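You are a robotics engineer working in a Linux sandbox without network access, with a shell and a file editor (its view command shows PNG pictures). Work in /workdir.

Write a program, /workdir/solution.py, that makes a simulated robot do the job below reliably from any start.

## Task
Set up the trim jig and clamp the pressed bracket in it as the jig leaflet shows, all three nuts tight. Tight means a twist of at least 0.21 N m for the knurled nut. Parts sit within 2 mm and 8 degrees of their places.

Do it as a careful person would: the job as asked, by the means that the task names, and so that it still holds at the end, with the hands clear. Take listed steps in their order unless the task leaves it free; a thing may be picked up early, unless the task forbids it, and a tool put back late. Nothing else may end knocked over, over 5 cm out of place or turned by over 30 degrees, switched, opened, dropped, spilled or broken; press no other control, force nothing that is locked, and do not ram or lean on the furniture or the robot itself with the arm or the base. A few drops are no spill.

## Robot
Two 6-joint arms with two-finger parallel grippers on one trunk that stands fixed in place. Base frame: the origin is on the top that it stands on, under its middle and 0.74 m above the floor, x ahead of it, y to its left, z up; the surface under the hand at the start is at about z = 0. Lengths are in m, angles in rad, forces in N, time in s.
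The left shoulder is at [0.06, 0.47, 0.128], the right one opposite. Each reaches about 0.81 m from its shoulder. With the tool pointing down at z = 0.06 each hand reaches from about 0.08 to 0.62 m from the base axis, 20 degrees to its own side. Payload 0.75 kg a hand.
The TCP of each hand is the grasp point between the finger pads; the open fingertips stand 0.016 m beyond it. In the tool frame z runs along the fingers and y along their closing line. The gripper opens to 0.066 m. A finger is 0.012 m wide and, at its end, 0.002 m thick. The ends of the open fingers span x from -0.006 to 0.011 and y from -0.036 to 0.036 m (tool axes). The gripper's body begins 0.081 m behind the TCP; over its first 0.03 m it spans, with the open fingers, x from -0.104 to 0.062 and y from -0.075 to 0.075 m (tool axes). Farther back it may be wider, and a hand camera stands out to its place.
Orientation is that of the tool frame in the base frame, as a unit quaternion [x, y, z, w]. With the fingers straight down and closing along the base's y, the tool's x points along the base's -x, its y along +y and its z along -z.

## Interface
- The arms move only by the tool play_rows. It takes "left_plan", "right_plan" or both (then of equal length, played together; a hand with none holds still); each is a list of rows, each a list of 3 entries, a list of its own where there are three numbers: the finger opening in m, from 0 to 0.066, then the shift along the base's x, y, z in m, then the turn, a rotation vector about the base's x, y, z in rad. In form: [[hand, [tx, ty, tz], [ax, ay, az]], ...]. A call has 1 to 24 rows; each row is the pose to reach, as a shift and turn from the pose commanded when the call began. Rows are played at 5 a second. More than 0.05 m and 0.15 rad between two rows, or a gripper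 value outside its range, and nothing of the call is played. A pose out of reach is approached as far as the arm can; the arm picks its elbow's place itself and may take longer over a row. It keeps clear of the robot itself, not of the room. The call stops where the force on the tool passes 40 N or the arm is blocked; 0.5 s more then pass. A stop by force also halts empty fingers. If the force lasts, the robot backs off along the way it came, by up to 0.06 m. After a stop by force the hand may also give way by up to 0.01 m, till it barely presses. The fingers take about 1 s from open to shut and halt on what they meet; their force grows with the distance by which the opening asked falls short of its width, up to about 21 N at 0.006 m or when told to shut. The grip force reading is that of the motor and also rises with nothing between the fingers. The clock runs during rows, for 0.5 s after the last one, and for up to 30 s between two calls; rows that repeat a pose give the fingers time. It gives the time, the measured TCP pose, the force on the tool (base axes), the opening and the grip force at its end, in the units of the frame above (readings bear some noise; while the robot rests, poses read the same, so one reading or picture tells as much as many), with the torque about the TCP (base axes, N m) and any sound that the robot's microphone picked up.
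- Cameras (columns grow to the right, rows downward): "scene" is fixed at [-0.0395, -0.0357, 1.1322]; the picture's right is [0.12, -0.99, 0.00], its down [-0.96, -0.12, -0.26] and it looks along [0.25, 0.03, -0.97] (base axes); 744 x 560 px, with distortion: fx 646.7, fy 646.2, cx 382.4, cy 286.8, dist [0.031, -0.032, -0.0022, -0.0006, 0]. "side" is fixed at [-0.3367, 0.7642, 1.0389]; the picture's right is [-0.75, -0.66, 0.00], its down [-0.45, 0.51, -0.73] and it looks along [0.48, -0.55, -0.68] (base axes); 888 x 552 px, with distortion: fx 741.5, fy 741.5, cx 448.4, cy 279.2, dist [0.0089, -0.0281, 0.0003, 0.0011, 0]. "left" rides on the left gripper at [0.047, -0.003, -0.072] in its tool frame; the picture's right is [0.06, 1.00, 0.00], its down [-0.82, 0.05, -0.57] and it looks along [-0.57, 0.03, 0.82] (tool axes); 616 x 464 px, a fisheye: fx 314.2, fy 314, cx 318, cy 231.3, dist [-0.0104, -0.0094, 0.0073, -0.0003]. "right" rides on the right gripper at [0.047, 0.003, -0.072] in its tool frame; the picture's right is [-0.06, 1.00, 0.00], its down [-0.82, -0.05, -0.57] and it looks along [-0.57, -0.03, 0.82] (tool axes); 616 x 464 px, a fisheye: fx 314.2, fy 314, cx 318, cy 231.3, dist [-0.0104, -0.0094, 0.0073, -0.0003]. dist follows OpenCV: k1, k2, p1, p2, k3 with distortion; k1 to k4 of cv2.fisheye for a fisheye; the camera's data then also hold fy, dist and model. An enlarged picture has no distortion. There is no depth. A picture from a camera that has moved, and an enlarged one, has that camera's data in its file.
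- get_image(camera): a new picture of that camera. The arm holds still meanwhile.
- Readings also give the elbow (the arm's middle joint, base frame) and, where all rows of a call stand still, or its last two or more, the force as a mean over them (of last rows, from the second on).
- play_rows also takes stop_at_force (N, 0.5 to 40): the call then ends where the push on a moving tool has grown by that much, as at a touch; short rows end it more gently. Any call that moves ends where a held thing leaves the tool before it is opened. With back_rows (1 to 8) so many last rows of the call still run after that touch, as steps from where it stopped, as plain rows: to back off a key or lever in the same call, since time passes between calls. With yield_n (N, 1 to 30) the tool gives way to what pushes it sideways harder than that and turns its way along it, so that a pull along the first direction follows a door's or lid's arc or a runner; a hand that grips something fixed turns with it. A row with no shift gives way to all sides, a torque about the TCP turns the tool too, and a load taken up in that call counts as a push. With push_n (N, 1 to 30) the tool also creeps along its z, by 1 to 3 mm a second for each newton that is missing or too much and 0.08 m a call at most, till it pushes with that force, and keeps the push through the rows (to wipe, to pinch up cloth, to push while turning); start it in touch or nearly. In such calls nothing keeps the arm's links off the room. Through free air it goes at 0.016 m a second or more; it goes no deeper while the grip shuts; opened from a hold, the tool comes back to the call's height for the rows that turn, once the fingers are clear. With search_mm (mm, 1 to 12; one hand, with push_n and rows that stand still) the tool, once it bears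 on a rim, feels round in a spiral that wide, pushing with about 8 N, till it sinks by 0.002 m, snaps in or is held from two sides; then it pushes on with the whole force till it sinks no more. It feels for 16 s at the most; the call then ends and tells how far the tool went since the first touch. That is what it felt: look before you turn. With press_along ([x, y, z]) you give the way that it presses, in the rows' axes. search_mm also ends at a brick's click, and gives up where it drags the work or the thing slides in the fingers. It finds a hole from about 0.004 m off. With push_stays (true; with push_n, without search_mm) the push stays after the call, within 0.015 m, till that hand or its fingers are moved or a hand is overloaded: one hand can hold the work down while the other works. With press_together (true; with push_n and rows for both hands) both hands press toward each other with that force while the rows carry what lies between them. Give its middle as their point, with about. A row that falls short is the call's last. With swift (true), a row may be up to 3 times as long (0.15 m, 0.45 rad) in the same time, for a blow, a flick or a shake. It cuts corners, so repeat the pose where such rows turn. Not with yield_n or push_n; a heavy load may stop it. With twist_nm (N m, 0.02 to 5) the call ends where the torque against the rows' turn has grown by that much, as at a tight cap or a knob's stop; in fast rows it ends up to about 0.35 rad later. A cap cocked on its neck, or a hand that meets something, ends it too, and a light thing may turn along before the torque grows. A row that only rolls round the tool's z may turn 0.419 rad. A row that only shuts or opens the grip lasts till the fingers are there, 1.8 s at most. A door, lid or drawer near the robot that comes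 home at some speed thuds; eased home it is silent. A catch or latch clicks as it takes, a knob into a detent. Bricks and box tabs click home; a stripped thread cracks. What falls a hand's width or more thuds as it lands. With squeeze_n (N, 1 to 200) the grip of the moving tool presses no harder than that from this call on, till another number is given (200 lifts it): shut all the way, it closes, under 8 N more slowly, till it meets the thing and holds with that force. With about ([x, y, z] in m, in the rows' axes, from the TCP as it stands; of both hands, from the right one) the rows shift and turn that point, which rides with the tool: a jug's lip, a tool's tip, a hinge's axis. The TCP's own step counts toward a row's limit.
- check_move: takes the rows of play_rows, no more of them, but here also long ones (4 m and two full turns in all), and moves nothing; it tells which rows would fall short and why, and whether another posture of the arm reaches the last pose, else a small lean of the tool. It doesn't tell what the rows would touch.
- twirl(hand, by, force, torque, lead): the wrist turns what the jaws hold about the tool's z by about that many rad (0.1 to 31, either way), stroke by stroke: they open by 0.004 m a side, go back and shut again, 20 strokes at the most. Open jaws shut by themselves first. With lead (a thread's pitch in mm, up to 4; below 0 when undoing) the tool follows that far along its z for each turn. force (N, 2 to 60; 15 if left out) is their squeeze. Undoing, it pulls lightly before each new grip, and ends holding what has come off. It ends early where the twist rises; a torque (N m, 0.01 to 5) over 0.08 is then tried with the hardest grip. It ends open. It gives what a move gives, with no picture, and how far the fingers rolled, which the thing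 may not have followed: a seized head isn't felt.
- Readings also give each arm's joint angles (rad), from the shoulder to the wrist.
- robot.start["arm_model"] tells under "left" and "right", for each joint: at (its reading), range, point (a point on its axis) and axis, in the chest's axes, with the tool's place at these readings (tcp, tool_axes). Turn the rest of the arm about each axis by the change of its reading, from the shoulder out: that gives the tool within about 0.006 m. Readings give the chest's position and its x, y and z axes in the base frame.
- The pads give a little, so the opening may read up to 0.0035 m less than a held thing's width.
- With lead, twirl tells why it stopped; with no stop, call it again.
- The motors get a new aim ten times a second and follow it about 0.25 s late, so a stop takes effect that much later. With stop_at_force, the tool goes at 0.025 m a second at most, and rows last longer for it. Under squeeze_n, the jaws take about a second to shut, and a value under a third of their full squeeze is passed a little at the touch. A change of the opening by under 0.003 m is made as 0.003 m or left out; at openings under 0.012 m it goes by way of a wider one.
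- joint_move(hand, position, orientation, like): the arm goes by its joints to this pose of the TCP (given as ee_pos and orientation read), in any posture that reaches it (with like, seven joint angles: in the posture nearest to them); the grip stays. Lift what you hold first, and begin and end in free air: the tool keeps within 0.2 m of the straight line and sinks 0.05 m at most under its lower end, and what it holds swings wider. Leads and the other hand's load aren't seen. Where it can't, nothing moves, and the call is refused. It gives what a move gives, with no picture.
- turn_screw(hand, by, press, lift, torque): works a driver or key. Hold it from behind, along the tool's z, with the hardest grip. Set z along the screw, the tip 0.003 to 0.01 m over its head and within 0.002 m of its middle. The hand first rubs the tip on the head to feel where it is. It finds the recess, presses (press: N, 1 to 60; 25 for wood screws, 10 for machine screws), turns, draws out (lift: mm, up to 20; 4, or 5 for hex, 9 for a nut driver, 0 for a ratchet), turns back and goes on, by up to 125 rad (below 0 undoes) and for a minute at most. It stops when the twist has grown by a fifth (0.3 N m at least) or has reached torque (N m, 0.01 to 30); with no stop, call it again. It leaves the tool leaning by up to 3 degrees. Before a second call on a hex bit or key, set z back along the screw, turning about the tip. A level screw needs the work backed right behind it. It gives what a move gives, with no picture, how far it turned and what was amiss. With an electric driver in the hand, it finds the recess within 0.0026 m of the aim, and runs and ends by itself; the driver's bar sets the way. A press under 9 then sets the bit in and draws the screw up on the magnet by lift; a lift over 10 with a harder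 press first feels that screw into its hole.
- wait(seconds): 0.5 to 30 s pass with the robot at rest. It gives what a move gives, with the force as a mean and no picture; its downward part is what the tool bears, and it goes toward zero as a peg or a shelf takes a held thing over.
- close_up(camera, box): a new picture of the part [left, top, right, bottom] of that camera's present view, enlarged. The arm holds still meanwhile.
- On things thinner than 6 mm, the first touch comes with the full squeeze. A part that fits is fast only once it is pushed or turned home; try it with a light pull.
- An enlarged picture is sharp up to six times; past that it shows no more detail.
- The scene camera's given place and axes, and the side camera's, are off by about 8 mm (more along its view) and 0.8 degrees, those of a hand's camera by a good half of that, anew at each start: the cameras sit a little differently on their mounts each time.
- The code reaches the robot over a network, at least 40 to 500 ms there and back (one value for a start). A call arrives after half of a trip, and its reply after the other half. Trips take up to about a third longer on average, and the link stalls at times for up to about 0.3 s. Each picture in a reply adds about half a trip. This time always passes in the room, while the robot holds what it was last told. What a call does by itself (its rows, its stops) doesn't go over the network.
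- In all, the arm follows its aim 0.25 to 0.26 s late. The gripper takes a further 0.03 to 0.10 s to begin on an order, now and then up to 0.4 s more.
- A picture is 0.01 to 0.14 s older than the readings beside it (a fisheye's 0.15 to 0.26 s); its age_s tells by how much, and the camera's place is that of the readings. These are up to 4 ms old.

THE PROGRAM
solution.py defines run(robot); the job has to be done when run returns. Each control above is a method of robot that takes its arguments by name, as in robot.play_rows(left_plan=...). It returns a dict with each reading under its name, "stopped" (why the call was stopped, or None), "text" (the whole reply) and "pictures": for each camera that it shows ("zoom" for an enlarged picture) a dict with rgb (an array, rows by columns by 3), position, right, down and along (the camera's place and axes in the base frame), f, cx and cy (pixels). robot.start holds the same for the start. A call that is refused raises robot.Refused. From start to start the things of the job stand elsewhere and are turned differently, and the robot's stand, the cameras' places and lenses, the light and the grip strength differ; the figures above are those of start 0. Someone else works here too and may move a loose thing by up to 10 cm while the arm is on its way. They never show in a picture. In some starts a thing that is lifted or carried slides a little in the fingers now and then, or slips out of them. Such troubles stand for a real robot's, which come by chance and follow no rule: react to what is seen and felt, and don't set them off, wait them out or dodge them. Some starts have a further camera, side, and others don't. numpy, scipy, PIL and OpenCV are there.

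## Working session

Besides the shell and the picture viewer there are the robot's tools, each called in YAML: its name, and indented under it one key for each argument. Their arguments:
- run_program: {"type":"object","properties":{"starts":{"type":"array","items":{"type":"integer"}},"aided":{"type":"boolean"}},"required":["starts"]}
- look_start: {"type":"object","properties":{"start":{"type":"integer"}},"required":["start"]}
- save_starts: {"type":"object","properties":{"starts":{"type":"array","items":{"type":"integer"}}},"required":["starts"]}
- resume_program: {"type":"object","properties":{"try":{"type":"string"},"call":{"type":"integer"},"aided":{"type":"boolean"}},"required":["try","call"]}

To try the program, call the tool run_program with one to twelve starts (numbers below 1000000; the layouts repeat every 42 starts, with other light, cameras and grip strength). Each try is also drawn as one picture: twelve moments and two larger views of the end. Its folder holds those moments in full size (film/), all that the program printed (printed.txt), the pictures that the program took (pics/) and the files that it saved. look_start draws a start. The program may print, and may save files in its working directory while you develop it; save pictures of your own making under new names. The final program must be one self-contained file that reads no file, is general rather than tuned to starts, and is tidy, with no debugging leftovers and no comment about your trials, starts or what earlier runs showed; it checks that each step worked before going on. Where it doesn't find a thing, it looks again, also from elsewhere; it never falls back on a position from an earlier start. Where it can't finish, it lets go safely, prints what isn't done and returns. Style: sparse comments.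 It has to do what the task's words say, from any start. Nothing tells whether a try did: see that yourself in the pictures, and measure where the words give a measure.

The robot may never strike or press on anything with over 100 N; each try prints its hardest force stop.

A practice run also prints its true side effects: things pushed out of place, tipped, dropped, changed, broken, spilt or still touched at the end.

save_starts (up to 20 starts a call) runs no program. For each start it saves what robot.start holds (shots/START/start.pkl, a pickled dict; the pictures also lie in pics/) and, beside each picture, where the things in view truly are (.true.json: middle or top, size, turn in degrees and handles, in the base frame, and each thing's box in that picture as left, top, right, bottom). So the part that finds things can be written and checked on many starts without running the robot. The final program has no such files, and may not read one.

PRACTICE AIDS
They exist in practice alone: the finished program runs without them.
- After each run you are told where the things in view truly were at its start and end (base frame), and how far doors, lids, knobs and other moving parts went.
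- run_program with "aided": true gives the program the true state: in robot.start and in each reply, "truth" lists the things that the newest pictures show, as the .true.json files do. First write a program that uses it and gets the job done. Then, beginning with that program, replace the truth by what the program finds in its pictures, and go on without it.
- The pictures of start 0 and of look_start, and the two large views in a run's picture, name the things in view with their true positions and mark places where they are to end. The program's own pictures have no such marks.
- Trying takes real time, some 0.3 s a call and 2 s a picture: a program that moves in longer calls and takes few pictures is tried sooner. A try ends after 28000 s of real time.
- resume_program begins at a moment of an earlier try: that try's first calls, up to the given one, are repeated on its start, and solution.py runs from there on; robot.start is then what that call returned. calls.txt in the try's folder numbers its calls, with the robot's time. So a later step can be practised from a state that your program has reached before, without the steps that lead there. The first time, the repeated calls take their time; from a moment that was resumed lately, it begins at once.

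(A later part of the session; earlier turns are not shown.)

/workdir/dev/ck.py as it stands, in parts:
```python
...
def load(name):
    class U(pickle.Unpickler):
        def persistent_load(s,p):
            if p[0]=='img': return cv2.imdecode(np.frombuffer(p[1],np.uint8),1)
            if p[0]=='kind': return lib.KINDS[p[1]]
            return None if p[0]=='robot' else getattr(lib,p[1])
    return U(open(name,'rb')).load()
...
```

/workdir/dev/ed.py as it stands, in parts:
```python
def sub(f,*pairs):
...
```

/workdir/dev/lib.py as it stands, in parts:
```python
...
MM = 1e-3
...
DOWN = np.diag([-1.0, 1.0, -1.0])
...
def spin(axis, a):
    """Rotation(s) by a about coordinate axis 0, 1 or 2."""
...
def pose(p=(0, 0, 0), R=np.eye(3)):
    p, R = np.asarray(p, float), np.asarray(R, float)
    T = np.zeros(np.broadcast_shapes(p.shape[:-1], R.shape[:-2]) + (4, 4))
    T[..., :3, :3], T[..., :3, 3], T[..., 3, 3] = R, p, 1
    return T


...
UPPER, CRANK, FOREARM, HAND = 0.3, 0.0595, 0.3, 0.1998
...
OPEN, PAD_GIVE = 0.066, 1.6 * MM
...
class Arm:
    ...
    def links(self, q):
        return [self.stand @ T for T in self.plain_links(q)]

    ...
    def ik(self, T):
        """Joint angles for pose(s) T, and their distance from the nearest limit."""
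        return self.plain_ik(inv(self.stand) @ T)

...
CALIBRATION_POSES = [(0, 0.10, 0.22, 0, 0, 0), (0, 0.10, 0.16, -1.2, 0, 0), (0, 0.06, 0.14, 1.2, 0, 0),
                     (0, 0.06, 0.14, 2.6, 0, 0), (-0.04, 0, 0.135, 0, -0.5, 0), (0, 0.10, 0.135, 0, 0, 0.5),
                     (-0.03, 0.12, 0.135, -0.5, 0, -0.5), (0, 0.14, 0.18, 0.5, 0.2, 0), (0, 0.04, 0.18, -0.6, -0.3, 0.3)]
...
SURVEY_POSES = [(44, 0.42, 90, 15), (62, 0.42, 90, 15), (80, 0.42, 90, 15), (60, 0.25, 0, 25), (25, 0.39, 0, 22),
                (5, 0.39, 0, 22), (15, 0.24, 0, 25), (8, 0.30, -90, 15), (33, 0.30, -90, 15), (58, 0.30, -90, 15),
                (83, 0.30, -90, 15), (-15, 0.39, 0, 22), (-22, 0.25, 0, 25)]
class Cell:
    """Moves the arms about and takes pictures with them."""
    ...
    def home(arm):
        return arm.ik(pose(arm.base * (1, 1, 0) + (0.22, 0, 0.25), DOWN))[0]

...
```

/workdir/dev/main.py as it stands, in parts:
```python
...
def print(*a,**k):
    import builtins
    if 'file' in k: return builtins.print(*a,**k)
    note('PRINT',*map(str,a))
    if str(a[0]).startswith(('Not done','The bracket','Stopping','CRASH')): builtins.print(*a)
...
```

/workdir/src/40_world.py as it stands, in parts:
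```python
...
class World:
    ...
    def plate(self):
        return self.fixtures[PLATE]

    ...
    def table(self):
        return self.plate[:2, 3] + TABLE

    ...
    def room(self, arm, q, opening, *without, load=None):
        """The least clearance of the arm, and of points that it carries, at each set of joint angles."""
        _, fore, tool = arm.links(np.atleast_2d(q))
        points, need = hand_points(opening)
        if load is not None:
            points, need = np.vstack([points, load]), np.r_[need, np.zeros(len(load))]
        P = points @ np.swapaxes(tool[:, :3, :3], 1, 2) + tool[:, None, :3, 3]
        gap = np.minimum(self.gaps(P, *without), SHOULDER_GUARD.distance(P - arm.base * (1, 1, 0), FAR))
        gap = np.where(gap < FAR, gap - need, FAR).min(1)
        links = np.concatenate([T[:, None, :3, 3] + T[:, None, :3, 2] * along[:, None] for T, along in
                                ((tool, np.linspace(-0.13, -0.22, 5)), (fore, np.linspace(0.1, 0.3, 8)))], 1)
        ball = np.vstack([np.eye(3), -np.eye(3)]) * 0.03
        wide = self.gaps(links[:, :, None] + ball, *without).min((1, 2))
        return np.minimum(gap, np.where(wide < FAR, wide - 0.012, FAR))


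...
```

```bash
cd /workdir && cat src/60_cell.py src/70_handle.py
```

```text
# ---------------------------------------------------------------- the robot at its table

# Offset from the plate's middle (x, y toward the arm's side, z), then the tool's yaw, pitch and roll.
CALIBRATION_POSES = [(0, 0.10, 0.22, 0, 0, 0), (0, 0.10, 0.16, -1.2, 0, 0), (0, 0.06, 0.14, 1.2, 0, 0),
                     (0, 0.06, 0.14, 2.6, 0, 0), (-0.04, 0, 0.135, 0, -0.5, 0), (0, 0.10, 0.135, 0, 0, 0.5),
                     (-0.03, 0.12, 0.135, -0.5, 0, -0.5), (0, 0.14, 0.18, 0.5, 0.2, 0), (0, 0.04, 0.18, -0.6, -0.3, 0.3)]
# Bearing from the shoulder toward the table's middle, distance, the tool's yaw and its backward lean.
SURVEY_POSES = [(44, 0.42, 90, 15), (62, 0.42, 90, 15), (80, 0.42, 90, 15), (60, 0.25, 0, 25), (25, 0.39, 0, 22),
                (5, 0.39, 0, 22), (15, 0.24, 0, 25), (8, 0.30, -90, 15), (33, 0.30, -90, 15), (58, 0.30, -90, 15),
                (83, 0.30, -90, 15), (-15, 0.39, 0, 22), (-22, 0.25, 0, 25)]


class Cell:
    """Moves the arms about and takes pictures with them."""

    def __init__(self, robot):
        self.robot = robot
        self.arms = [Arm(robot, 'left'), Arm(robot, 'right')]
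        self.world = World(self.arms)
        self.busy = None

    @staticmethod
    def home(arm):
        return arm.ik(pose(arm.base * (1, 1, 0) + (0.22, 0, 0.25), DOWN))[0]

    def travel(self, arm, q, opening=None, held=None, load=None):
        if self.busy not in (None, arm):
            other, self.busy = self.busy, None
            self.travel(other, self.home(other))
        self.busy = arm
        path = route(self.world, arm, arm.q, q, max(arm.opening, opening or 0), held, load=load)
        if path is None:
            raise Trouble('no free way for the %s arm' % arm.name)
        stopped = arm.follow(path, opening, rest=4)
        if stopped:
            raise Trouble('the %s arm was stopped: %s' % (arm.name, stopped))

    def look_from(self, arm, q):
        """A list with the picture from there, or an empty one if the arm does not get there."""
        try:
            self.travel(arm, q, OPEN)
        except Trouble as trouble:
            print('Leaving out a picture: %s.' % trouble)
            self.regain(self.busy)
            return []
        view = View(self.robot.get_image(camera=arm.name)['pictures'][arm.name], arm)
        arm.reading = view.reading
        return [view]

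    def zoom(self, arm, points, margin=15):
        """An enlarged picture of these points."""
        lens = View(self.robot.start['pictures'][arm.name])
        uv = lens.project(np.reshape(points, (-1, 3)), arm.tool @ arm.mount)
        half = int(np.clip(np.ptp(uv, axis=0).max() / 2 + margin, 50, lens.size[1] / 2 - 1))
        u, v = np.clip((uv.min(0) + uv.max(0)) / 2, half, lens.size - half).astype(int).tolist()
        reply = self.robot.close_up(camera=arm.name, box=[u - half, v - half, u + half, v + half])
        view = View(reply['pictures']['zoom'], arm)
        arm.reading = view.reading
        return view

    def look_around(self, p, distance=0.2):
        """Pictures of a place from several sides."""
        views = []
        for arm in sorted(self.arms, key=lambda arm: np.linalg.norm(arm.base - p)):
            bearing = np.arctan2(*(p - arm.base)[1::-1])
            for side in (-2.3, -0.8, 0.8, 2.3):
                options = [view_poses(arm, p, distance + extra, steepness, bearing + side * np.array([1, 0.8, 0.6]))
                           for extra in (0, 0.05) for steepness in (1.05, 1.3, 0.8, 1.5)]
                q, margin = arm.ik(np.concatenate(options))
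                for option in q[margin > 0]:
                    if self.world.room(arm, option, OPEN)[0] > 0.015 and route(self.world, arm, arm.q, option, OPEN):
                        views += self.look_from(arm, option)
                        break
            if len(views) >= 3:
                break
        return views

    def regain(self, arm):
        """After a mishap: lifts the hand into free air and sets its commanded pose anew."""
        q = raised(arm, arm.q, 0.05 if arm.tool[2, 3] < 0.12 else 0)
        if q is not None:
            arm.follow([q])
            with suppress(self.robot.Refused):
                arm.sync(q)

    def calibrate(self):
        for arm in self.arms:
            arm.sync(self.home(arm))
        _, plate = find_plate(View(self.robot.get_image(camera='scene')['pictures']['scene']))
        calibration, views = Calibration(self.arms, plate), []
        self.world.fixtures = {PLATE: plate, LEAFLET_RANGE: plate @ at(180, 0)}
        for arm in self.arms:
            used = 0
            for dx, dy, z, yaw, pitch, roll in CALIBRATION_POSES:
                p = calibration.plate[:3, 3] + (dx, dy * arm.side, z)
                A = spin(2, np.arctan2(*(p - arm.base)[1::-1]))
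                R = A @ spin(0, roll) @ spin(1, pitch) @ spin(2, yaw * arm.side) @ DOWN
                q, margin = arm.ik(pose(p - np.arange(0, 0.2, 0.01)[:, None] * A[:, 0], R))
                for view in self.look_from(arm, q[(margin > 0).argmax()]):
                    views.append(view)
                    used += calibration.add(view, 0.2 if used < 2 else 0.1)
                if used == 7:
                    break
            if used < 4:
                raise Trouble('the %s camera does not find the plate' % arm.name)
            views += self.survey(arm)
        self.world.fixtures[PLATE] = calibration.plate
        for view in views:
            view.update()
        for arm in self.arms:
            learn_tints(arm, [view for view in views if view.arm is arm], self.world.plate)
        return views

    def survey(self, arm, height=0.22):
        views = []
        for bearing, distance, yaw, lean in SURVEY_POSES:
            A = spin(2, np.radians(-arm.side * bearing))
            R = A @ spin(2, np.radians(-arm.side * yaw)) @ spin(1, np.radians(lean)) @ DOWN
            p = arm.base * (1, 1, 0) + A[:, 0] * distance + height * Z
            q, margin = arm.ik(pose(p, R))
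            if margin > 0 and p[1] < self.world.table[1, 1] and self.world.room(arm, q, OPEN)[0] > 0.015:
                views += self.look_from(arm, q)
        return views
# ---------------------------------------------------------------- picking, placing and screwing

SEEN, GLIMPSED = 0.42, 0.33
PITCH = 1.25 * MM
ROLL = 2.85
TIGHT, SURELY_TIGHT, TIGHT_AIM = 0.21, 0.29, 0.36
NUT_WIDTH, NUT_GAPE = 27.5 * MM, 40.5 * MM
RUNNING_GRIP, TIGHTENING_GRIP = np.array([(0, 0, 18), (1.5, 0, 14.8)]) * MM


def above(T):
    return shifted(T, LIFT * way_in(T))


def nut_stance(arm, p, roll, grip=RUNNING_GRIP):
    """Joint angles that put the given point of the tool on the foot of a nut at p, and their margin."""
    q, margin = arm.ik(pose(p + grip[2] * Z, spin(2, np.arctan2(*(p - arm.base)[1::-1])) @ DOWN))
    return arm.ik(arm.fk(np.r_[q[:5], roll]) @ pose(-grip[0] * X))[0], margin


class Handler(Cell):
    """Takes parts, sets them down and turns the nuts."""

    def relocate(self, arm, part, lean=None, least=SEEN):
        """Measures the part's pose anew from where the hand is."""
        kind, upright = part.kind, abs(part.T[2, 2])
        lean = lean or (0.004 if min(upright, 1 - upright) < 1e-3 else 0.08)
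        view = self.zoom(arm, apply(part.T, kind.skin))
        T, found_edges = fit(kind.shape, part.T, [view], [2 * MM, 2 * MM, 1.2 * MM, lean, lean, 0.05], self.world.things(part))
        note('relocate', view, kind.shape, T, found_edges, (apply(T, kind.centre) - apply(part.T, kind.centre)) / MM, np.degrees(angle(T[:3, 2], part.T[:3, 2])))
        if found_edges < least:
            raise Lost(part, part.middle)
        part.T = right_way_round(T, [view]) if kind is BRACKETS else T
        if part.T is not T:
            raise Trouble('the bracket lies the other way round')

    def grasp(self, arm, part, target, width, within=1.4 * MM):
        """Comes down on a part from above and shuts the fingers on it."""
        opening = arm.opening
        stopped = arm.follow(arm.line(shifted(target, 1.5 * MM * way_in(target))), rest=2)
        note('landed', arm.miss(target, (0, 0, 0)) / MM, str(stopped))
        for limit in (14 * MM, 6 * MM, 3 * MM):
            if not stopped and np.linalg.norm(arm.miss(target, (0, 0, 0))[:3]) < limit:
                arm.settle(target, across=within, along=1.4 * MM, lean=0.03, tries=2)
        if np.linalg.norm(arm.miss(target, (0, 0, 0))[:3]) > 4 * MM:
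            raise Trouble('the hand does not get to the part')
        arm.grip(0.0)
        note('gripped', arm.miss(target, (0, 0, 0)) / MM, arm.width / MM)
        if not arm.holds(width):
            arm.grip(opening)
            raise Lost(part, part.middle)

    def pick(self, part, stance):
        """Lifts a part, and returns the hold that the hand has got."""
        arm, hold = stance.arm, stance.hold
        part.T = part.T @ stance.symmetry
        self.travel(arm, arm.ik(above(stance.tool))[0], stance.opening)
        self.relocate(arm, part, least=GLIMPSED)
        target = part.T @ hold.G
        self.grasp(arm, part, target, hold.width)
        off = inv(target) @ arm.tool
        arm.load = part.kind.mass
        arm.follow(arm.line(above(target)))
        return hold.at(hold.G @ twist(np.r_[off[:3, 3] * (1, 0, 1), turn_of(off[:3, :3]) * Y]))

    def measure_hold(self, view, kind, hold):
        """The hold as the picture shows it; the part may have slid or swung between the pads."""
        pad = pose((3.5 * MM, 0, 7 * MM))
        slips = sorted(product((0, -1, 1), repeat=3), key=lambda slip: np.abs(slip).sum())
        best = (0.0, None)
        for x, z, swing in slips:
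            guess = view.tool @ pad @ twist(np.array([7 * MM * x, 0, 5 * MM * z, 0, 0.3 * swing, 0])) @ inv(hold.G @ pad)
            T, found_edges = fit(kind.shape, guess, [view], [2 * MM, 0.4 * MM, 1.5 * MM, 0.015, 0.1, 0.015], axes=view.tool[:3, :3])
            best = max(best, (found_edges, T), key=lambda b: b[0])
            if best[0] > 0.55:
                break
        G = inv(best[1]) @ view.tool
        note('held', view, kind.shape, best[1], best[0], (apply(inv(G), kind.centre) - apply(inv(hold.G), kind.centre)) / MM, np.degrees(turn_of((inv(G) @ hold.G)[:3, :3])))
        return hold.at(G) if best[0] > 0.3 else hold

    def put(self, part, hold, stance):
        """Tries to bring a held part to its place. Returns whether it is there, and the hold as it now is."""
        arm, place, kind = stance.arm, stance.place, part.kind
        self.travel(arm, arm.ik(shifted(stance.tool, LIFT * Z))[0], held=part, load=apply(inv(hold.G), kind.skin))
        around = place.T[:3, 3] + circle(0, 0, 12, 40, 8)[:, :3]
        view = self.zoom(arm, np.vstack([apply(arm.tool @ inv(hold.G), kind.skin), around]))
        hold = self.measure_hold(view, kind, hold)
        target = place.T @ stance.symmetry @ hold.G
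        if np.abs(target - stance.tool)[:3].max(0) @ (0, 0, 1, 20) > 0.25:
            return False, hold
        if place.fixture:
            known = self.world.fixtures[place.fixture]
            others = [thing for thing in self.world.things(part) if thing[0] is not place.fixture]
            seen, found_edges = fit(place.fixture, known, [view], [1.2 * MM, 1.2 * MM, 0.7 * MM, 0.002, 0.002, 0.002],
                                    others + [(kind.shape, view.tool @ inv(hold.G))])
            note('fixture', view, place.fixture, seen, found_edges, ((seen @ inv(known) @ place.T)[:3, 3] - place.T[:3, 3]) / MM)
            if found_edges > SEEN:
                target = seen @ inv(known) @ target
        tip = inv(hold.G)[:3, 3]
        if place.depth:
            offset = self.enter(arm, shifted(target, place.depth * Z), tip, kind)
            if offset is None:
                return False, hold
            target = shifted(target, offset)
        else:
            arm.follow(arm.line(shifted(target, 3 * MM * Z)))
        fall = kind.fall if place.depth else 0
        arm.follow(arm.line(target), push=None if fall else -2.5 * Z)
        note('pushed', arm.miss(target, tip) / MM)
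        return not place.depth or arm.miss(target, tip)[2] > -2.5 * MM - fall, hold

    def enter(self, arm, entry, tip, kind):
        """Finds a hole with the held part's tip, or a stud or pins with its holes. Returns where, if it does."""
        slant = arm.jacobian(arm.ik(entry)[0], apply(entry, tip))[:3, 1]
        poised = shifted(entry, 4.2 * MM * slant / slant[2] - 1.2 * MM * Z)
        stopped = arm.follow(arm.line(shifted(poised, MM * Z)), rest=2)
        offsets = level_grid((-4 * MM,) * 2, (4.1 * MM,) * 2, 0.0, 0.5 * MM).reshape(-1, 3)
        chance = np.exp(-((offsets / (2.7 * MM)) ** 2).sum(1) - (offsets @ entry[:3, 1] / (2.7 * MM)) ** 2)
        for _ in range(5):
            if stopped or arm.width < 3 * MM:
                break
            offset = offsets[chance.argmax()]
            arm.settle(shifted(poised, offset), tip, across=1.2 * MM, along=2 * MM,
                       lean=min(0.03, 1.6 * MM / kind.shape.radius), tries=5)
            note('settled', arm.miss(shifted(poised, offset), tip) / MM, *offset[:2] / MM)
            if np.linalg.norm(arm.miss(shifted(poised, offset), tip)[:3]) > 5 * MM:
                break
            stopped = arm.dip(1.5 * MM - arm.miss(entry, tip)[2], tip, 5.0)
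            note('entered', arm.miss(entry, tip) / MM)
            if not stopped and 1.5 * MM < arm.miss(entry, tip)[2] < 2.8 * MM:
                stopped = arm.dip(1.5 * MM, tip, 5.0)
                note('entered again', arm.miss(entry, tip) / MM)
            miss = arm.miss(entry, tip)[:3]
            if miss[2] > 2.8 * MM:
                return offset / 2
            chance *= 1 - 0.9 * np.exp(-(np.linalg.norm((offsets + miss)[:, :2], axis=1) / (2.1 * MM)) ** 4)
        return None

    def let_go(self, part, stance):
        """Opens the hand, withdraws it and looks where the part has come to rest."""
        arm, place, kind = stance.arm, stance.place, part.kind
        arm.load = 0.0
        arm.grip(stance.opening)
        part.T = shifted(place.T @ stance.symmetry, -(kind.fall if place.depth else 0) * Z)
        if arm.follow(arm.line(above(arm.tool)), rest=4):
            raise Lost(part, part.middle)
        self.relocate(arm, part, lean=0.04)
        self.world.note_seat(part)
        if part.seat is None:
            part.T = levelled(kind, part.T, self.world.without(part))

    def drag(self, part, arm, start, end):
        """Draws a part along with the fingertips on its top."""
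        before = part.middle
        self.travel(arm, arm.ik(shifted(start, LIFT * Z))[0], 0.03)
        self.relocate(arm, part, least=GLIMPSED)
        start, end = (shifted(T, part.middle - before - 4 * MM * Z) for T in (start, end))
        arm.grip(0.0)
        if not arm.follow(arm.line(shifted(start, 7 * MM * Z)), rest=2):
            arm.settle(shifted(start, 7 * MM * Z), across=1.4 * MM, along=2 * MM, lean=0.05, tries=2)
            arm.follow(arm.line(start) + arm.line(end, 0.005, start))
        note('dragged', arm.miss(end, (0, 0, 0)) / MM, (end - start)[:3, 3] / MM)

    def take_nut(self, nut, roll, grip):
        """Shuts the better placed hand on a nut that is on its stud, and returns that arm."""
        over = nut.T[:3, 3] + LIFT * Z
        arm = max(self.arms, key=lambda arm: min(nut_stance(arm, over, 0)[1], 0.3) + 0.05 * (arm is self.busy))
        self.travel(arm, nut_stance(arm, over, roll, grip)[0], NUT_GAPE)
        self.relocate(arm, nut, lean=0.04)
        self.grasp(arm, nut, arm.fk(nut_stance(arm, nut.T[:3, 3], roll, grip)[0]), NUT_WIDTH, 1.4 * MM - grip[0] / 2.5)
        return arm

    def leave_nut(self, arm, nut):
        """Lets go of a nut, and returns how far it is still above its seat."""
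        arm.grip(NUT_GAPE)
        arm.follow(arm.line(above(arm.tool)), rest=4)
        if arm.lost:
            arm.sync(arm.q)
        self.relocate(arm, nut, lean=0.04)
        self.world.note_seat(nut)
        return nut.T[2, 3] - NUTS.seats[0][2, 3]

    def screw(self, nut):
        """Runs a nut down its stud, stroke by stroke, till it resists."""
        arm, bottom = self.take_nut(nut, -ROLL, RUNNING_GRIP), NUTS.seats[0][2, 3]
        p = nut.T[:3, 3].copy()
        if p[2] > bottom + 0.6 * NUTS.short:
            arm.dip(0.0, (0, 0, 0), 4.0)
        for _ in range(9):
            start = arm.q[5]
            stopped = arm.roll(ROLL, twist_nm=0.12)
            note('stroke', arm.q[5], arm.torque[2], arm.miss(arm.fk(nut_stance(arm, p, arm.q[5])[0]), (0, 0, 0)) / MM, str(stopped)[:20])
            p[2] = max(p[2] - (arm.q[5] - start) * PITCH / (2 * np.pi), bottom)
            if stopped:
                break
            arm.drags.append(arm.torque[2])
            arm.grip(NUT_GAPE)
            arm.roll(-ROLL)
            arm.settle(arm.fk(nut_stance(arm, p, -ROLL)[0]), across=1.2 * MM, along=2 * MM, lean=0.035, tries=4)
            arm.grip(0.0)
            if not arm.holds(NUT_WIDTH):
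                break
        nut.T = pose(p)
        nut.snug = self.leave_nut(arm, nut) < 1.5 * MM
        note('snug', nut.snug, nut.T[2, 3] / MM)

    def tighten(self, nut):
        """Turns a nut that is down on in small steps, and notes the twist that it took before the fingers slid."""
        arm = self.take_nut(nut, -0.5 + 0.9 * np.sin(2.4 * len(nut.twists)), TIGHTENING_GRIP)
        start, twists = arm.q[5], [0.0]
        for step in np.arange(0.06, 1.6, 0.08):
            arm.roll(start + step)
            twists.append(arm.torque[2] - np.median(arm.drags))
            taken = sorted(twists)[-2]
            sliding = taken > 0.15 and max(twists[-2:]) < taken - 0.08
            if taken > TIGHT_AIM or sliding or (step > 0.6 and taken < 0.06):
                break
        note('tighten', np.array(twists), arm.reply[arm.name + '_finger_force'])
        nut.snug = self.leave_nut(arm, nut) < 2 * MM and taken > 0.06
        nut.twists = nut.twists + [taken] if nut.snug else []
```

```bash
cd /workdir && cat src/80_job.py dev/stress.py dev/main.py dev/devlog.py dev/ed.py dev/build.py; grep -n "MAST\|SHOULDER\|^TRAY\|^RACK\|^FINGER" -A2 src/15_shapes.py
```

```text
# ---------------------------------------------------------------- the job

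SURE, LIKELY, POSSIBLE, DOUBTFUL = 1.18, 1.08, 0.97, 0.85


class Job(Handler):
    def __init__(self, robot):
        super().__init__(robot)
        self.shunned, self.doubts, self.letdowns = [], [], []

    def take_in(self, found, close=False, least=SURE):
        """Adds finds to the world. Doubtful ones are first looked at from nearby."""
        world = self.world
        for merit, kind, T in found:
            part = Part(kind, T)
            merit -= 0.04 * sum(other.kind is kind and np.linalg.norm(other.middle - part.middle) < 0.01 for other in self.letdowns)
            known = any(other.kind.shape.distance(apply(inv(other.T), [part.middle]))[0] < MM for other in world.parts)
            if known or merit < DOUBTFUL or not world.missing(kind):
                continue
            note('find', kind.name, merit, part.middle / MM, np.degrees(angle(T[:3, 2], Z)))
            if merit > least:
                world.note_seat(part)
                world.parts.append(part)
            elif close:
                self.doubts.append((merit, kind, T))
            else:
                self.search_near(kind, part.middle, 0.03 + kind.shape.radius, close=True)

    def search_near(self, kind, p, reach, close=False):
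        views = self.look_around(p, 0.2 if kind is not BRACKETS else 0.25)
        self.take_in(find_parts([kind], views, self.world, p[:2] - reach, p[:2] + reach), close, LIKELY if close else SURE)

    def search(self, kind, p=None):
        """Looks for the missing parts of a kind: near p, then all over the table, then over the jig."""
        world = self.world
        if p is not None:
            self.search_near(kind, np.r_[p[:2], 0.02], 0.13 + kind.shape.radius)
        for height in (0.2, 0.15):
            if world.missing(kind):
                views = [view for arm in self.arms for view in self.survey(arm, height)]
                self.take_in(find_parts([kind], views + self.look_around(world.plate[:3, 3], 0.25), world))
        doubts = sorted(self.doubts, key=lambda doubt: -doubt[0])
        self.take_in([doubt for doubt in doubts if doubt[1] is kind], close=True, least=POSSIBLE)
        self.doubts = [doubt for doubt in doubts if doubt[1] is not kind]

    def plan_for(self, part, goals, held=None):
        """A direct transfer if there is a good one, else the best way over other places."""
        direct = plan(self.world, self.arms, part, goals, (), held, self.shunned)
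        if direct[0] < 2.3:
            return direct
        return plan(self.world, self.arms, part, goals, stopovers(self.world, part), held, self.shunned)

    def transfer(self, part, goals, first, stance):
        """Picks a part and sets it down as planned, or as is then best if it has shifted in the hand."""
        arm = first.arm
        note('--', part.kind.name, desc(first), desc(stance))
        self.shunned.append((arm, first.tool))
        hold = self.pick(part, first)
        self.shunned.pop()
        for attempt in range(9):
            there = False
            try:
                if arm.width > 3 * MM:
                    there, hold = self.put(part, hold, stance)
            except Trouble as trouble:
                print('Setting the %s down: %s.' % (part.kind.name, trouble))
                self.shunned.append((arm, stance.tool))
            if arm.width < 3 * MM:
                raise Lost(part, arm.tool[:3, 3])
            if there:
                return self.let_go(part, stance)
            self.regain(arm)
            if attempt >= 1:
                self.shunned.append((arm, stance.tool))
            aside = [place for place in stopovers(self.world, part) if not place.fixture] + [Place(part.T, 2.0)]
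            transfers = attempt < 5 and self.plan_for(part, goals, (arm, hold))[1]
            transfers = transfers or plan(self.world, self.arms, part, aside, (), (arm, hold), self.shunned)[1]
            stance = transfers[0][1] if transfers else stance
            note('replanned', desc(stance))
        raise Trouble('the %s cannot be set down' % part.kind.name)

    def move_aside(self, part):
        """Takes a part that is in the way to a free place. Returns whether there was a way to."""
        goals = [place for place in stopovers(self.world, part)
                 if place.fixture is not PLATE and np.linalg.norm(place.T[:3, 3] - part.middle) > 0.06]
        transfers = plan(self.world, self.arms, part, goals, (), None, self.shunned)[1]
        if transfers:
            self.transfer(part, goals, *transfers[0])
        return bool(transfers)

    def advance(self, kind):
        """One move toward having all parts of this kind in their seats."""
        world = self.world
        parts, goals = world.loose(kind), seats_for(world, kind)
        if kind is BRACKETS:
            for part in world.loose():
                over = (np.abs(apply(inv(world.plate), part.middle)[:2]) < PLATE.box[1, :2]).all()
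                if over and part.kind is not kind and self.move_aside(part):
                    return
        plans = [(*plan(world, self.arms, part, goals, (), None, self.shunned), part) for part in parts]
        if min(cost for cost, _, _ in plans) > 2.3:
            plans = [(*self.plan_for(part, goals), part) for part in parts]
        _, transfers, part = min(plans, key=lambda p: p[0])
        if transfers:
            return self.transfer(part, goals, *transfers[0])
        for part in parts:
            if self.make_way(part, goals):
                return
        drag = plan_drag(world, self.arms, part)
        if drag:
            self.drag(part, *drag)
        raise Lost(part, part.middle)

    def make_way(self, part, goals):
        """Moves aside a loose neighbour that keeps a part from its goals. Returns whether there was one."""
        world = self.world
        spots = np.array([part.middle] + [goal.T[:3, 3] for goal in goals])
        distances = {other: np.linalg.norm(spots - other.middle, axis=1).min() for other in world.loose() if other is not part}
        near = sorted((other for other in distances if distances[other] < 0.12 + part.kind.shape.radius), key=distances.get)
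        for others in [[other] for other in near[:4]] + [near] * (len(near) > 1):
            cleared = world.without(*others)
            if plan(cleared, self.arms, part, goals, stopovers(cleared, part))[1] and any(map(self.move_aside, others)):
                return True
        return False

    def step(self, kind):
        """Does the next thing for this kind of part. Returns False where there is none."""
        world = self.world
        nuts = [part for part in world.parts if part.kind is NUTS and part.seat is not None and kind is NUTS]
        slack = [nut for nut in nuts if not nut.snug]
        doubtful = [nut for nut in nuts if max(nut.twists, default=0) < SURELY_TIGHT and len(nut.twists) < 5]
        if slack:
            self.screw(slack[0])
        elif world.loose(kind):
            self.advance(kind)
        elif world.missing(kind):
            self.search(kind)
            return bool(world.loose(kind))
        elif doubtful:
            self.tighten(doubtful[0])
        else:
            return False
        return True

    def install(self, kind):
        """Seats all parts of a kind, recovering from mishaps on the way."""
        mishaps = 0
        for _ in range(60):
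            try:
                if mishaps == 15 or not self.step(kind):
                    break
            except (Trouble, self.robot.Refused) as trouble:
                mishaps += 1
                print('Recovering: %s.' % trouble)
                note('TROUBLE', str(trouble), self.busy.reply['stopped'] or '')
                self.recover(trouble)
        if self.world.free_seats(kind):
            raise Trouble('not every %s could be put in its place' % kind.name)

    def free_hand(self):
        """Lets go of whatever the working hand has, from low down, and lifts the hand clear."""
        arm = self.busy
        if arm.opening == 0 and arm.width > 3 * MM and arm.load:
            with suppress(Trouble):
                arm.follow(arm.line(shifted(arm.tool, (0.01 - arm.tool[2, 3]) * Z)), stop_at_force=8)
        arm.load = 0.0
        if arm.opening == 0:
            arm.grip(min(arm.width + 0.014, OPEN))
        self.regain(arm)

    def recover(self, trouble):
        self.free_hand()
        if isinstance(trouble, Lost):
            self.world.parts.remove(trouble.part)
            self.letdowns.append(trouble.part)
            with suppress(Trouble):
                self.search(trouble.part.kind, trouble.p)

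    def do(self):
        world = self.world
        views = self.calibrate()
        find_fixtures(views, world)
        self.take_in(find_parts([BRACKETS], views, world, high=world.plate[:2, 3] + (1, -0.15), aslant=False))
        self.take_in(find_parts(PEGS + [NUTS], views, world))
        for kind in ORDER:
            if world.missing(kind):
                self.search(kind)
        for kind in ORDER:
            self.install(kind)

    def leave(self):
        if self.busy:
            if self.busy.opening == 0 or self.busy.lost:
                self.free_hand()
            self.travel(self.busy, self.home(self.busy))

    def undone(self):
        tasks = ['%d x %s to be seated' % (n, kind.name) for kind in ORDER if (n := len(self.world.free_seats(kind)))]
        slack = len(NUTS.seats) - sum(max(part.twists, default=0) > TIGHT for part in self.world.parts)
        return tasks + ['%d x nut to be tightened' % slack] * bool(slack)


def run(robot):
    job = Job(robot)
    try:
        job.do()
    except (Trouble, robot.Refused) as trouble:
        print('Stopping: %s.' % trouble)
    with suppress(Trouble, robot.Refused):
        job.leave()
    undone = job.undone()
    print('Not done: %s.' % ', '.join(undone) if undone else 'The bracket is clamped and all three nuts are tight.')
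import random
_Job2=Job
class Job(_Job2):
    """drops parts on purpose (practice only)"""
    QUOTA={'rest button':0,'locating pin':0,'heel post':0,'guide post':0,'bracket':0,'strap':1,'washer':0,'nut':2}
    def __init__(s,robot):
        _Job2.__init__(s,robot); s.left=dict(s.QUOTA); s.rng=random.Random(int(1e6*abs(robot.start['left_ee_pos'][0]+robot.start['right_ft_force'][0]))); s.last=None
    def put(s,part,hold,stance):
        k=part.kind.name
        if s.left[k] and s.last!=k and stance.place.seat is not None:
            s.left[k]-=1; s.last=k; arm=stance.arm
            f=s.rng.uniform(0.3,0.85)
            if f:
                load=apply(inv(hold.G),part.kind.skin)
                path=route(s.world,arm,arm.q,arm.ik(shifted(stance.tool,LIFT*Z))[0],arm.opening,part,load=load)
                if path:
                    Q=resampled([arm.q]+path,arm); arm.follow(list(Q[1:int(f*len(Q))+2][::-4][::-1]))
            note('DROP',k,f,arm.tool[:3,3]/MM,apply(inv(s.world.plate),arm.tool[:3,3])/MM)
            arm.grip(min(arm.width+0.008,OPEN)); arm.grip(0.0)
            if arm.width<3*MM: return False,hold
        s.last=None
        return _Job2.put(s,part,hold,stance)
    def search_near(s,kind,p,reach,close=False):
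        views=s.look_around(p,0.2 if kind is not BRACKETS else 0.25)
        if not close: save_state('v%d.pkl'%s.robot.n,(s.arms,s.world,kind,p,reach,[dict({k:x for k,x in v.__dict__.items() if k!='cache'}) for v in views]))
        s.take_in(find_parts([kind],views,s.world,p[:2]-reach,p[:2]+reach),close,LIKELY if close else SURE)
    def step(s,kind):
        return s.robot.n<1050 and _Job2.step(s,kind)
import traceback
def desc(s):
    T=s.tool; R=T[:3,:3]
    return '%s(%.0f,%.0f,%.0f t%.0f o%.0f)'%(s.arm.name[0],*(T[:3,3]*1e3),np.degrees(np.arccos(-R[2,2])),s.opening*1e3)
_run=run; _Job=Job
def print(*a,**k):
    import builtins
    if 'file' in k: return builtins.print(*a,**k)
    note('PRINT',*map(str,a))
    if str(a[0]).startswith(('Not done','The bracket','Stopping','CRASH')): builtins.print(*a)
class Job(_Job):
    def __init__(s,robot): _Job.__init__(s,robot); NOTE['job']=s
    def install(s,kind):
        note('== install',kind.name,time.process_time())
        if kind is RESTS: save_state('w0.pkl',(s.arms,s.world))
        _Job.install(s,kind)
    def recover(s,t):
        note('TEXT',' | '.join(l for l in s.busy.reply['text'].split('\n') if not l.startswith(('left_','right_','chest','clock','right joints','left joints')))[:300])
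        save_state('t%d.pkl'%s.robot.n,(s.arms,s.world)); _Job.recover(s,t)
def run(robot):
    robot=Spy(robot); NOTE['robot']=robot
    try: _run(robot)
    except Exception: print('CRASH',traceback.format_exc()[-700:])
    j=NOTE['job']; save_state('ck.pkl',(j.arms,j.world)); note('END',time.process_time())
import pickle, time
class Spy:
    def __init__(s,robot): s._r=robot; s.start=robot.start; s.Refused=robot.Refused; s.n=0; s.truth=robot.start.get('truth')
    def __getattr__(s,k):
        f=getattr(s._r,k)
        def g(**a):
            r=f(**a); s.n+=1
            if r.get('truth'): s.truth=r['truth']
            if 'clock' in r: s.clock=r['clock']
            return r
        return g
def dump_views(views,name,**extra):
    out=[]
    for v in views:
        d={k:x for k,x in v.__dict__.items() if k not in('arm','cache','rgb')}
        d['png']=cv2.imencode('.png',v.rgb)[1]; d['hand']=v.arm.name if v.arm else None; out.append(d)
    pickle.dump(dict(views=out,**extra),open(name,'wb'))
np.set_printoptions(precision=2,suppress=True,linewidth=170)
class _P(pickle.Pickler):
    def persistent_id(s,o):
        if isinstance(o,Spy): return ('robot',)
        if isinstance(o,type) and globals().get(o.__name__) is o and o.__module__==Spy.__module__: return ('cls',o.__name__)
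        if isinstance(o,np.ndarray) and o.dtype==np.uint8 and o.ndim==3 and o.size>200000:
            return ('img',cv2.imencode('.png',o)[1].tobytes())
        if type(o).__name__=="Kind" : return ("kind",o.name)
        if isinstance(o,Shape): return ("cls",[k for k,x in globals().items() if x is o][0])
        return None
def save_state(name,o):
    with open(name,'wb') as f: _P(f,4).dump(o)
def load_state(name,robot):
    class U(pickle.Unpickler):
        def persistent_load(s,p):
            if p[0]=='img': return cv2.imdecode(np.frombuffer(p[1],np.uint8),1)
            if p[0]=='kind': return KINDS[p[1]]
            return robot if p[0]=='robot' else globals()[p[1]]
    return U(open(name,'rb')).load()
KINDS={k.name:k for k in ORDER}
NOTE=dict(n=0,robot=None,ims=[])
def draw_fit(v,shape,T,size=360):
    k=size/v.size.max(); im=cv2.resize(np.ascontiguousarray(v.rgb[:,:,::-1]),None,fx=k,fy=k,interpolation=cv2.INTER_AREA)
    p=Probes(v,shape,T,0.001,())
    if p.count:
        for uv,s in zip(p.uv,p.support(T)): cv2.circle(im,tuple((((uv+0.5)*k-0.5)*16).astype(int)),10,(0,255,0) if s>0.3 else (255,0,255),-1,cv2.LINE_AA,4)
    return im
def note(what,*a):
    n=NOTE['robot'].n if NOTE['robot'] else 0
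    if a and isinstance(a[0],View):
        im=draw_fit(*a[:3]); cv2.putText(im,'%d %s'%(n,what),(2,12),0,0.45,(0,255,255)); cv2.imwrite('n%04d_%s.jpg'%(n,what),im); a=a[3:]
    print(n,what,*[np.round(np.asarray(x,float),2) if not isinstance(x,str) else x for x in a],flush=True,file=NOTE.setdefault('f',None) or NOTE.update(f=open('log.txt','w')) or NOTE['f'])
def sub(f,*pairs):
    f='/workdir/src/'+f
    s=open(f).read()
    for a,b in pairs:
        if isinstance(a,tuple): a=s[s.index(a[0]):s.index(a[1],s.index(a[0])) if a[1] else None]
        assert s.count(a)==1,(f,a,s.count(a))
        s=s.replace(a,b)
    open(f,'w').write(s)
import sys,glob,os
os.chdir('/workdir')
parts=sorted(glob.glob('src/*.py'))
src='\n\n'.join(open(f).read().rstrip('\n')+'\n' for f in parts)
open('dev/lib.py','w').write(src+open('dev/kinds.py').read())
for f in sys.argv[1:]: src+='\n\n'+open(f).read()
open('solution.py','w').write(src)
compile(src,'solution.py','exec'); print(len(src.splitlines()),'lines')
149:RACK_HOLES = [(x, y) for x in (-81, -27, 27, 81) for y in (-54, 0, 54)]
150:RACK = Shape([Slab(oblong(106, 78), 0, 19, 10, [(x, y, 6.5) for x, y in RACK_HOLES])],
151-             [circle(x, y, 19, 6.5, 16) for x, y in RACK_HOLES])
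152-PEDESTAL, SPIKE = Turned([(8, 4), (8, 15), (3.3, 15), (3.3, 19)]), Turned([(8, 4), (8, 14), (3.3, 14), (3.3, 22)])
--
154:TRAY = Shape([Slab(oblong(105, 65), 0, 4, 6), (RAIL, at(35, 0)), (RAIL, at(75, 0))]
155-             + [(solid, at(x, y)) for solid, x in ((PEDESTAL, -27), (SPIKE, -83)) for y in (-46, 0, 46)])
156:TRAY_PLACES = [(shape, at(x, y, 15)) for shape, x in ((STRAP, 57), (WASHER, -27)) for y in (-46, 0, 46)]
157-FULL_TRAY = Shape(TRAY.solids + [(shape.solids[0][0], T) for shape, T in TRAY_PLACES])
158-LEAFLET, LEAFLET_RANGE = (Shape([(Slab([(x, 2), (x + 142, 262), (185, 2)], -y, y), pose(R=spin(0, np.pi / 2)))])
--
162:MAST = Shape([Turned([(50, 0), (50, 115)]), (Turned([(32, 0), (32, 500)]), pose((-0.004, 0, 0.09), spin(1, -0.33)))])
163:SHOULDER = Shape([Turned([(108, 0), (108, 14), (78, 14), (78, 80), (62, 80), (62, 160)]),
164-                  (Slab(oblong(70, 55), 0, 65, 50), at(-140, 0))])
165:SHOULDER_GUARD = Shape([(Slab(oblong(153, 99), 0, 77, 50), at(-49, 0)), Turned([(68, 0), (68, 165)])])
```

```bash
cd /workdir && ls runs | tail -20; grep -n "blocked\|upper arm" runs/04*/log.txt | head; cat dev/m20.py dev/t3.py dev/mc.py; ls data | head -50
```

```text
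039_start106
039_start108
039_start111
039_start118
039_start49
039_start52
039_start56
039_start75
040_start128
040_start130
040_start131
040_start132
041_start135
041_start137
041_start138
041_start139
041_start141
041_start142
041_start143
041_start144
runs/041_start142/log.txt:310:644 PRINT Leaving out a picture: the right arm was stopped: stopped in row 11 (right hand): the arm was blocked (upper arm on something outside); the commanded pose is now the measured one.
from ck import *
import time,sys
def desc(s):
    T=s.tool; R=T[:3,:3]
    return '%s(%.0f,%.0f,%.0f t%.0f o%.0f)'%(s.arm.name[0],*(T[:3,3]*1e3),np.degrees(np.arccos(-R[2,2])),s.opening*1e3)
for s in sys.argv[1:]:
    arms,W=load(f'../data/w{s}.pkl' if s.isdigit() else s); print('== start',s,W.plate[:2,3]*1e3,np.degrees(yaw_of(W.plate)).round())
    t0=time.process_time()
    for kind in ORDER:
        for _ in kind.seats:
            t=time.process_time()
            todo=W.loose(kind); goals=seats_for(W,kind)
            if not todo: print(kind.name,'none'); break
            res=[(plan(W,arms,p,goals),p) for p in todo]
            if min(r[0][0] for r in res)>2.3: res=[(plan(W,arms,p,goals,stopovers(W,p)),p) for p in todo]
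            res=[r for r in res if r[0][1]]
            if not res:
                print(kind.name,'NO PLAN',[(p.middle*1e3).round() for p in todo]); p=todo[0]; g=goals[0]; p.T,p.seat=g.T,g.seat; continue
            (cost,steps),p=min(res,key=lambda r:r[0][0])
            if cost>1.6 or p.T[2,2]<0.99: print('%-12s tilt%4.0f cost %.2f %.1fs'%(kind.name,np.degrees(angle(p.T[:3,2],Z)),cost,time.process_time()-t),' ; '.join(desc(a)+'>'+desc(b) for a,b in steps))
            p.T,p.seat=steps[-1][1].place.T,steps[-1][1].place.seat
    print('cpu',time.process_time()-t0)
from ck import *
import time
for f in sorted(glob.glob('/tmp/bad_nut*'))[:6]+sorted(glob.glob('/tmp/bad_strap*'))[:6]:
    arms,W,part=load(f); t=time.time(); d=plan_drag(W,arms,part)
    print(f,apply(inv(W.plate),part.middle)/MM, d and (d[0].name,(d[2]-d[1])[:3,3]/MM), round(time.time()-t,1))
t=time.time(); print([np.degrees(angle(T[:3,2],Z)) for T in slanted(STRAPS,W.plate@at(-120,20,9),W)],time.time()-t)
t=time.time(); print([np.degrees(angle(T[:3,2],Z)) for T in slanted(BRACKETS,W.plate@at(-20,-170,28),W)],time.time()-t)
# random drops: is there a plan?
from ck import *
import sys,time
name=sys.argv[1]; seed=int(sys.argv[2]); N=int(sys.argv[3])
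kind=KINDS[name.replace('_',' ')]
rng=np.random.default_rng(seed)
runs=sorted(glob.glob('../runs/039_*/w0.pkl'))
def staged(f):
    arms,W=load(f)
    for k in ORDER[:ORDER.index(kind)]:
        for p in W.loose(k):
            i,T=next(iter(W.free_seats(k).items())); p.seat,p.T=i,T
    ps=W.loose(kind); n=rng.integers(len(ps))
    for p in ps[:n]:
        seats=list(W.free_seats(kind).items()); i,T=seats[rng.integers(len(seats))]; p.seat,p.T=i,T
    return arms,W,ps[n]
TILTS={'nut':[0,180,90,52],'rest button':[90,90,180],'washer':[0],'strap':[0]}
def drop(W,part):
    goal=list(W.free_seats(kind).values())[0][:3,3]
    O=W.without(part)
    while True:
        f=0 if rng.random()<0.6 else rng.random()
        p=part.middle*(1-f)+goal*f+rng.normal(0,0.025,3)
        tilt=rng.choice(TILTS.get(kind.name,[90]))
        R=spin(2,rng.uniform(0,6.28))@spin(1,np.radians(tilt))
        for z in (0,0.004,0.018,0.019):
            T=pose(p*(1,1,0)-R@kind.centre,R); T[2,3]+=z-apply(T,kind.skin)[:,2].min()+0.0002
            g=O.gaps(apply(T,kind.skin))
            low=apply(T,kind.centre)*(1,1,0)+(z-0.001)*Z
            if g.min()>-0.0003 and O.gaps(low[None])[0]<0: return T,tilt,z
bad=0
for i in range(N):
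    f=runs[rng.integers(len(runs))]
    arms,W,part=staged(f); part.T,tilt,z=drop(W,part)
    goals=seats_for(W,kind); t=time.time()
    c,tr=plan(W,arms,part,goals)
    if c>2.3: c,tr=plan(W,arms,part,goals,stopovers(W,part))
    rel=apply(inv(W.plate),part.middle)/MM
    if c>6:
        near=min([np.linalg.norm(o.middle-part.middle) for o in W.loose() if o is not part]+[1])
        print(i,f[12:-7],'tilt',tilt,'z',z,'rel',rel.round(),'axis',part.T[:3,2].round(1),'cost',round(c,1),'loose at',round(near/MM),'%.0fs'%(time.time()-t),flush=True); bad+=c==np.inf
        if c==np.inf: save_state('/tmp/bad_%s_%d_%d.pkl'%(name,seed,i),(arms,W,part))
print(name,'no plan',bad,'of',N)
s0.pkl
s1.pkl
s19.pkl
s2.pkl
s20.pkl
s24.pkl
s3.pkl
s31.pkl
s37.pkl
s5.pkl
s8.pkl
selfcol.pkl
w0.pkl
w1.pkl
w19.pkl
w2.pkl
w20.pkl
w24.pkl
w3.pkl
w31.pkl
w37.pkl
w5.pkl
w8.pkl
```

View /workdir/start0/pics/000_side.png

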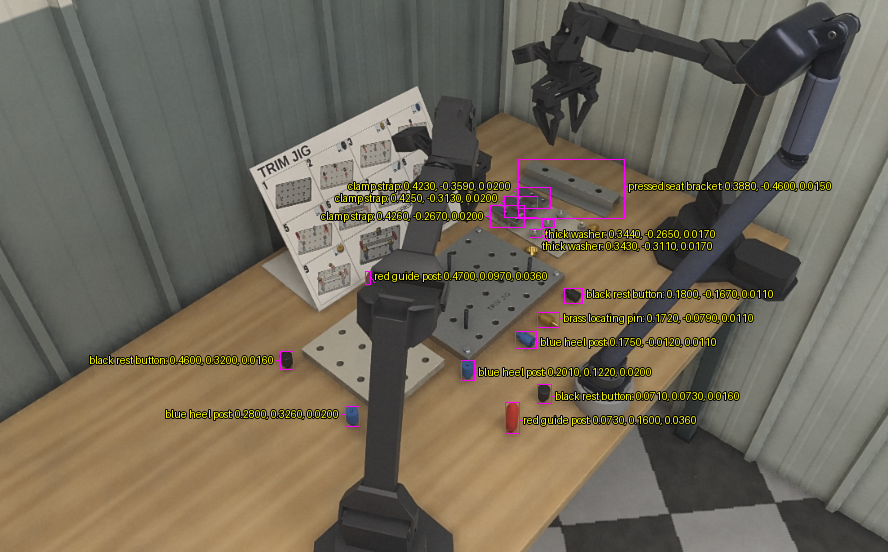

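```bash
cd /workdir/dev && cat > /tmp/e1.py <<'EOF'
from ed import sub
sub('40_world.py',
("        _, fore, tool = arm.links(np.atleast_2d(q))\n        points, need","        upper, fore, tool = arm.links(np.atleast_2d(q))\n        points, need"),
("""                                ((tool, np.linspace(-0.13, -0.22, 5)), (fore, np.linspace(0.1, 0.3, 8)))], 1)""",
"""                                ((tool, np.linspace(-0.13, -0.22, 5)), (fore, np.linspace(0, FOREARM, 11)),
                                 (upper, np.array([UPPER])))], 1)"""))
EOF
cp /tmp/e1.py e_tmp.py && python3 e_tmp.py && cd .. && python3 dev/build.py dev/devlog.py dev/main.py dev/stress.py && cd dev && cat > t7.py <<'EOF'
from ck import *
for f in sorted(glob.glob('../runs/0[34][0-9]_*/w0.pkl')):
    arms,W=load(f); arm=arms[1]; wall=W.table[0,1]; out=[]
    def corner(q): 
        u=arm.links(np.atleast_2d(q))[0][0]; return (u[1,3]+u[1,2]*0.3-wall)/MM
    for h in (0.22,0.15):
      for bearing, distance, yaw, lean in SURVEY_POSES:
        A = spin(2, np.radians(-arm.side * bearing))
        R = A @ spin(2, np.radians(-arm.side * yaw)) @ spin(1, np.radians(lean)) @ DOWN
        p = arm.base * (1, 1, 0) + A[:, 0] * distance + h * Z
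        q, margin = arm.ik(pose(p, R))
        if margin>0: out.append(corner(q))
    cal=[]
    for dx, dy, z, yaw, pitch, roll in CALIBRATION_POSES:
        p = W.plate[:3, 3] + (dx, dy * arm.side, z)
        A = spin(2, np.arctan2(*(p - arm.base)[1::-1]))
        R = A @ spin(0, roll) @ spin(1, pitch) @ spin(2, yaw * arm.side) @ DOWN
        q, margin = arm.ik(pose(p - np.arange(0, 0.2, 0.01)[:, None] * A[:, 0], R)); cal.append(corner(q[(margin>0).argmax()]))
    hi=corner(np.r_[1.5, arm.ik(pose(arm.base * (1, 1, 0) + (0.27, 0, 0.26), DOWN))[0][1:]])
    print(f[8:-7],'plate',(W.plate[:2,3]/MM).round(),'wall',round(wall/MM),'survey',round(min(out)),'cal',round(min(cal)),'high',round(hi),'home',round(corner(Cell.home(arm))), W.room(arm,Cell.home(arm),OPEN))
EOF
python3 t7.py
```

```text
2286 lines
032_start1 plate [334. -51.] wall -643 survey 122 cal 213 high 89 home 175 [0.03]
033_start1 plate [334. -51.] wall -643 survey 122 cal 212 high 89 home 175 [0.03]
035_start8 plate [333. -58.] wall -650 survey 131 cal 216 high 102 home 187 [0.03]
036_start0 plate [337. -44.] wall -636 survey 115 cal 211 high 79 home 165 [0.03]
036_start19 plate [332. -96.] wall -688 survey 166 cal 224 high 129 home 220 [0.03]
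036_start3 plate [336. -54.] wall -646 survey 125 cal 212 high 87 home 172 [0.03]
036_start31 plate [333. -51.] wall -643 survey 123 cal 213 high 92 home 175 [0.03]
038_start64 plate [ 288. -101.] wall -693 survey 172 cal 209 high 140 home 227 [0.03]
038_start66 plate [ 340. -145.] wall -737 survey 215 cal 245 high 178 home 264 [0.03]
038_start76 plate [ 333. -251.] wall -843 survey 323 cal 302 high 291 home 374 [0.03]
039_start106 plate [ 289. -101.] wall -693 survey 172 cal 210 high 140 home 227 [0.03]
039_start108 plate [ 339. -146.] wall -738 survey 217 cal 246 high 180 home 267 [0.03]
039_start111 plate [240. -46.] wall -638 survey 117 cal 177 high 81 home 168 [0.03]
039_start118 plate [ 332. -249.] wall -841 survey 322 cal 303 high 291 home 374 [0.03]
039_start49 plate [330. -52.] wall -644 survey 123 cal 211 high 89 home 174 [0.03]
039_start52 plate [291. -50.] wall -642 survey 121 cal 197 high 86 home 172 [0.03]
039_start56 plate [ 341. -145.] wall -737 survey 215 cal 246 high 180 home 265 [0.03]
039_start75 plate [ 281. -150.] wall -742 survey 221 cal 221 high 187 home 271 [0.03]
040_start128 plate [341. -51.] wall -643 survey 121 cal 213 high 83 home 168 [0.03]
040_start130 plate [330. -51.] wall -643 survey 124 cal 213 high 96 home 179 [0.03]
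040_start131 plate [333. -49.] wall -641 survey 122 cal 213 high 91 home 173 [0.03]
040_start132 plate [338. -48.] wall -640 survey 119 cal 213 high 86 home 171 [0.03]
041_start135 plate [ 336. -104.] wall -696 survey 177 cal 233 high 149 home 234 [0.03]
041_start137 plate [338. -54.] wall -646 survey 125 cal 214 high 92 home 179 [0.03]
041_start138 plate [ 344. -150.] wall -742 survey 220 cal 250 high 186 home 273 [0.03]
041_start139 plate [328. -49.] wall -641 survey 120 cal 209 high 86 home 173 [0.03]
041_start141 plate [336. -53.] wall -645 survey 124 cal 215 high 93 home 178 [0.03]
041_start142 plate [341. -50.] wall -642 survey 119 cal 211 high 80 home 169 [0.03]
041_start143 plate [335. -50.] wall -642 survey 122 cal 213 high 90 home 174 [0.03]
041_start144 plate [339. -53.] wall -645 survey 124 cal 214 high 90 home 175 [0.03]
```

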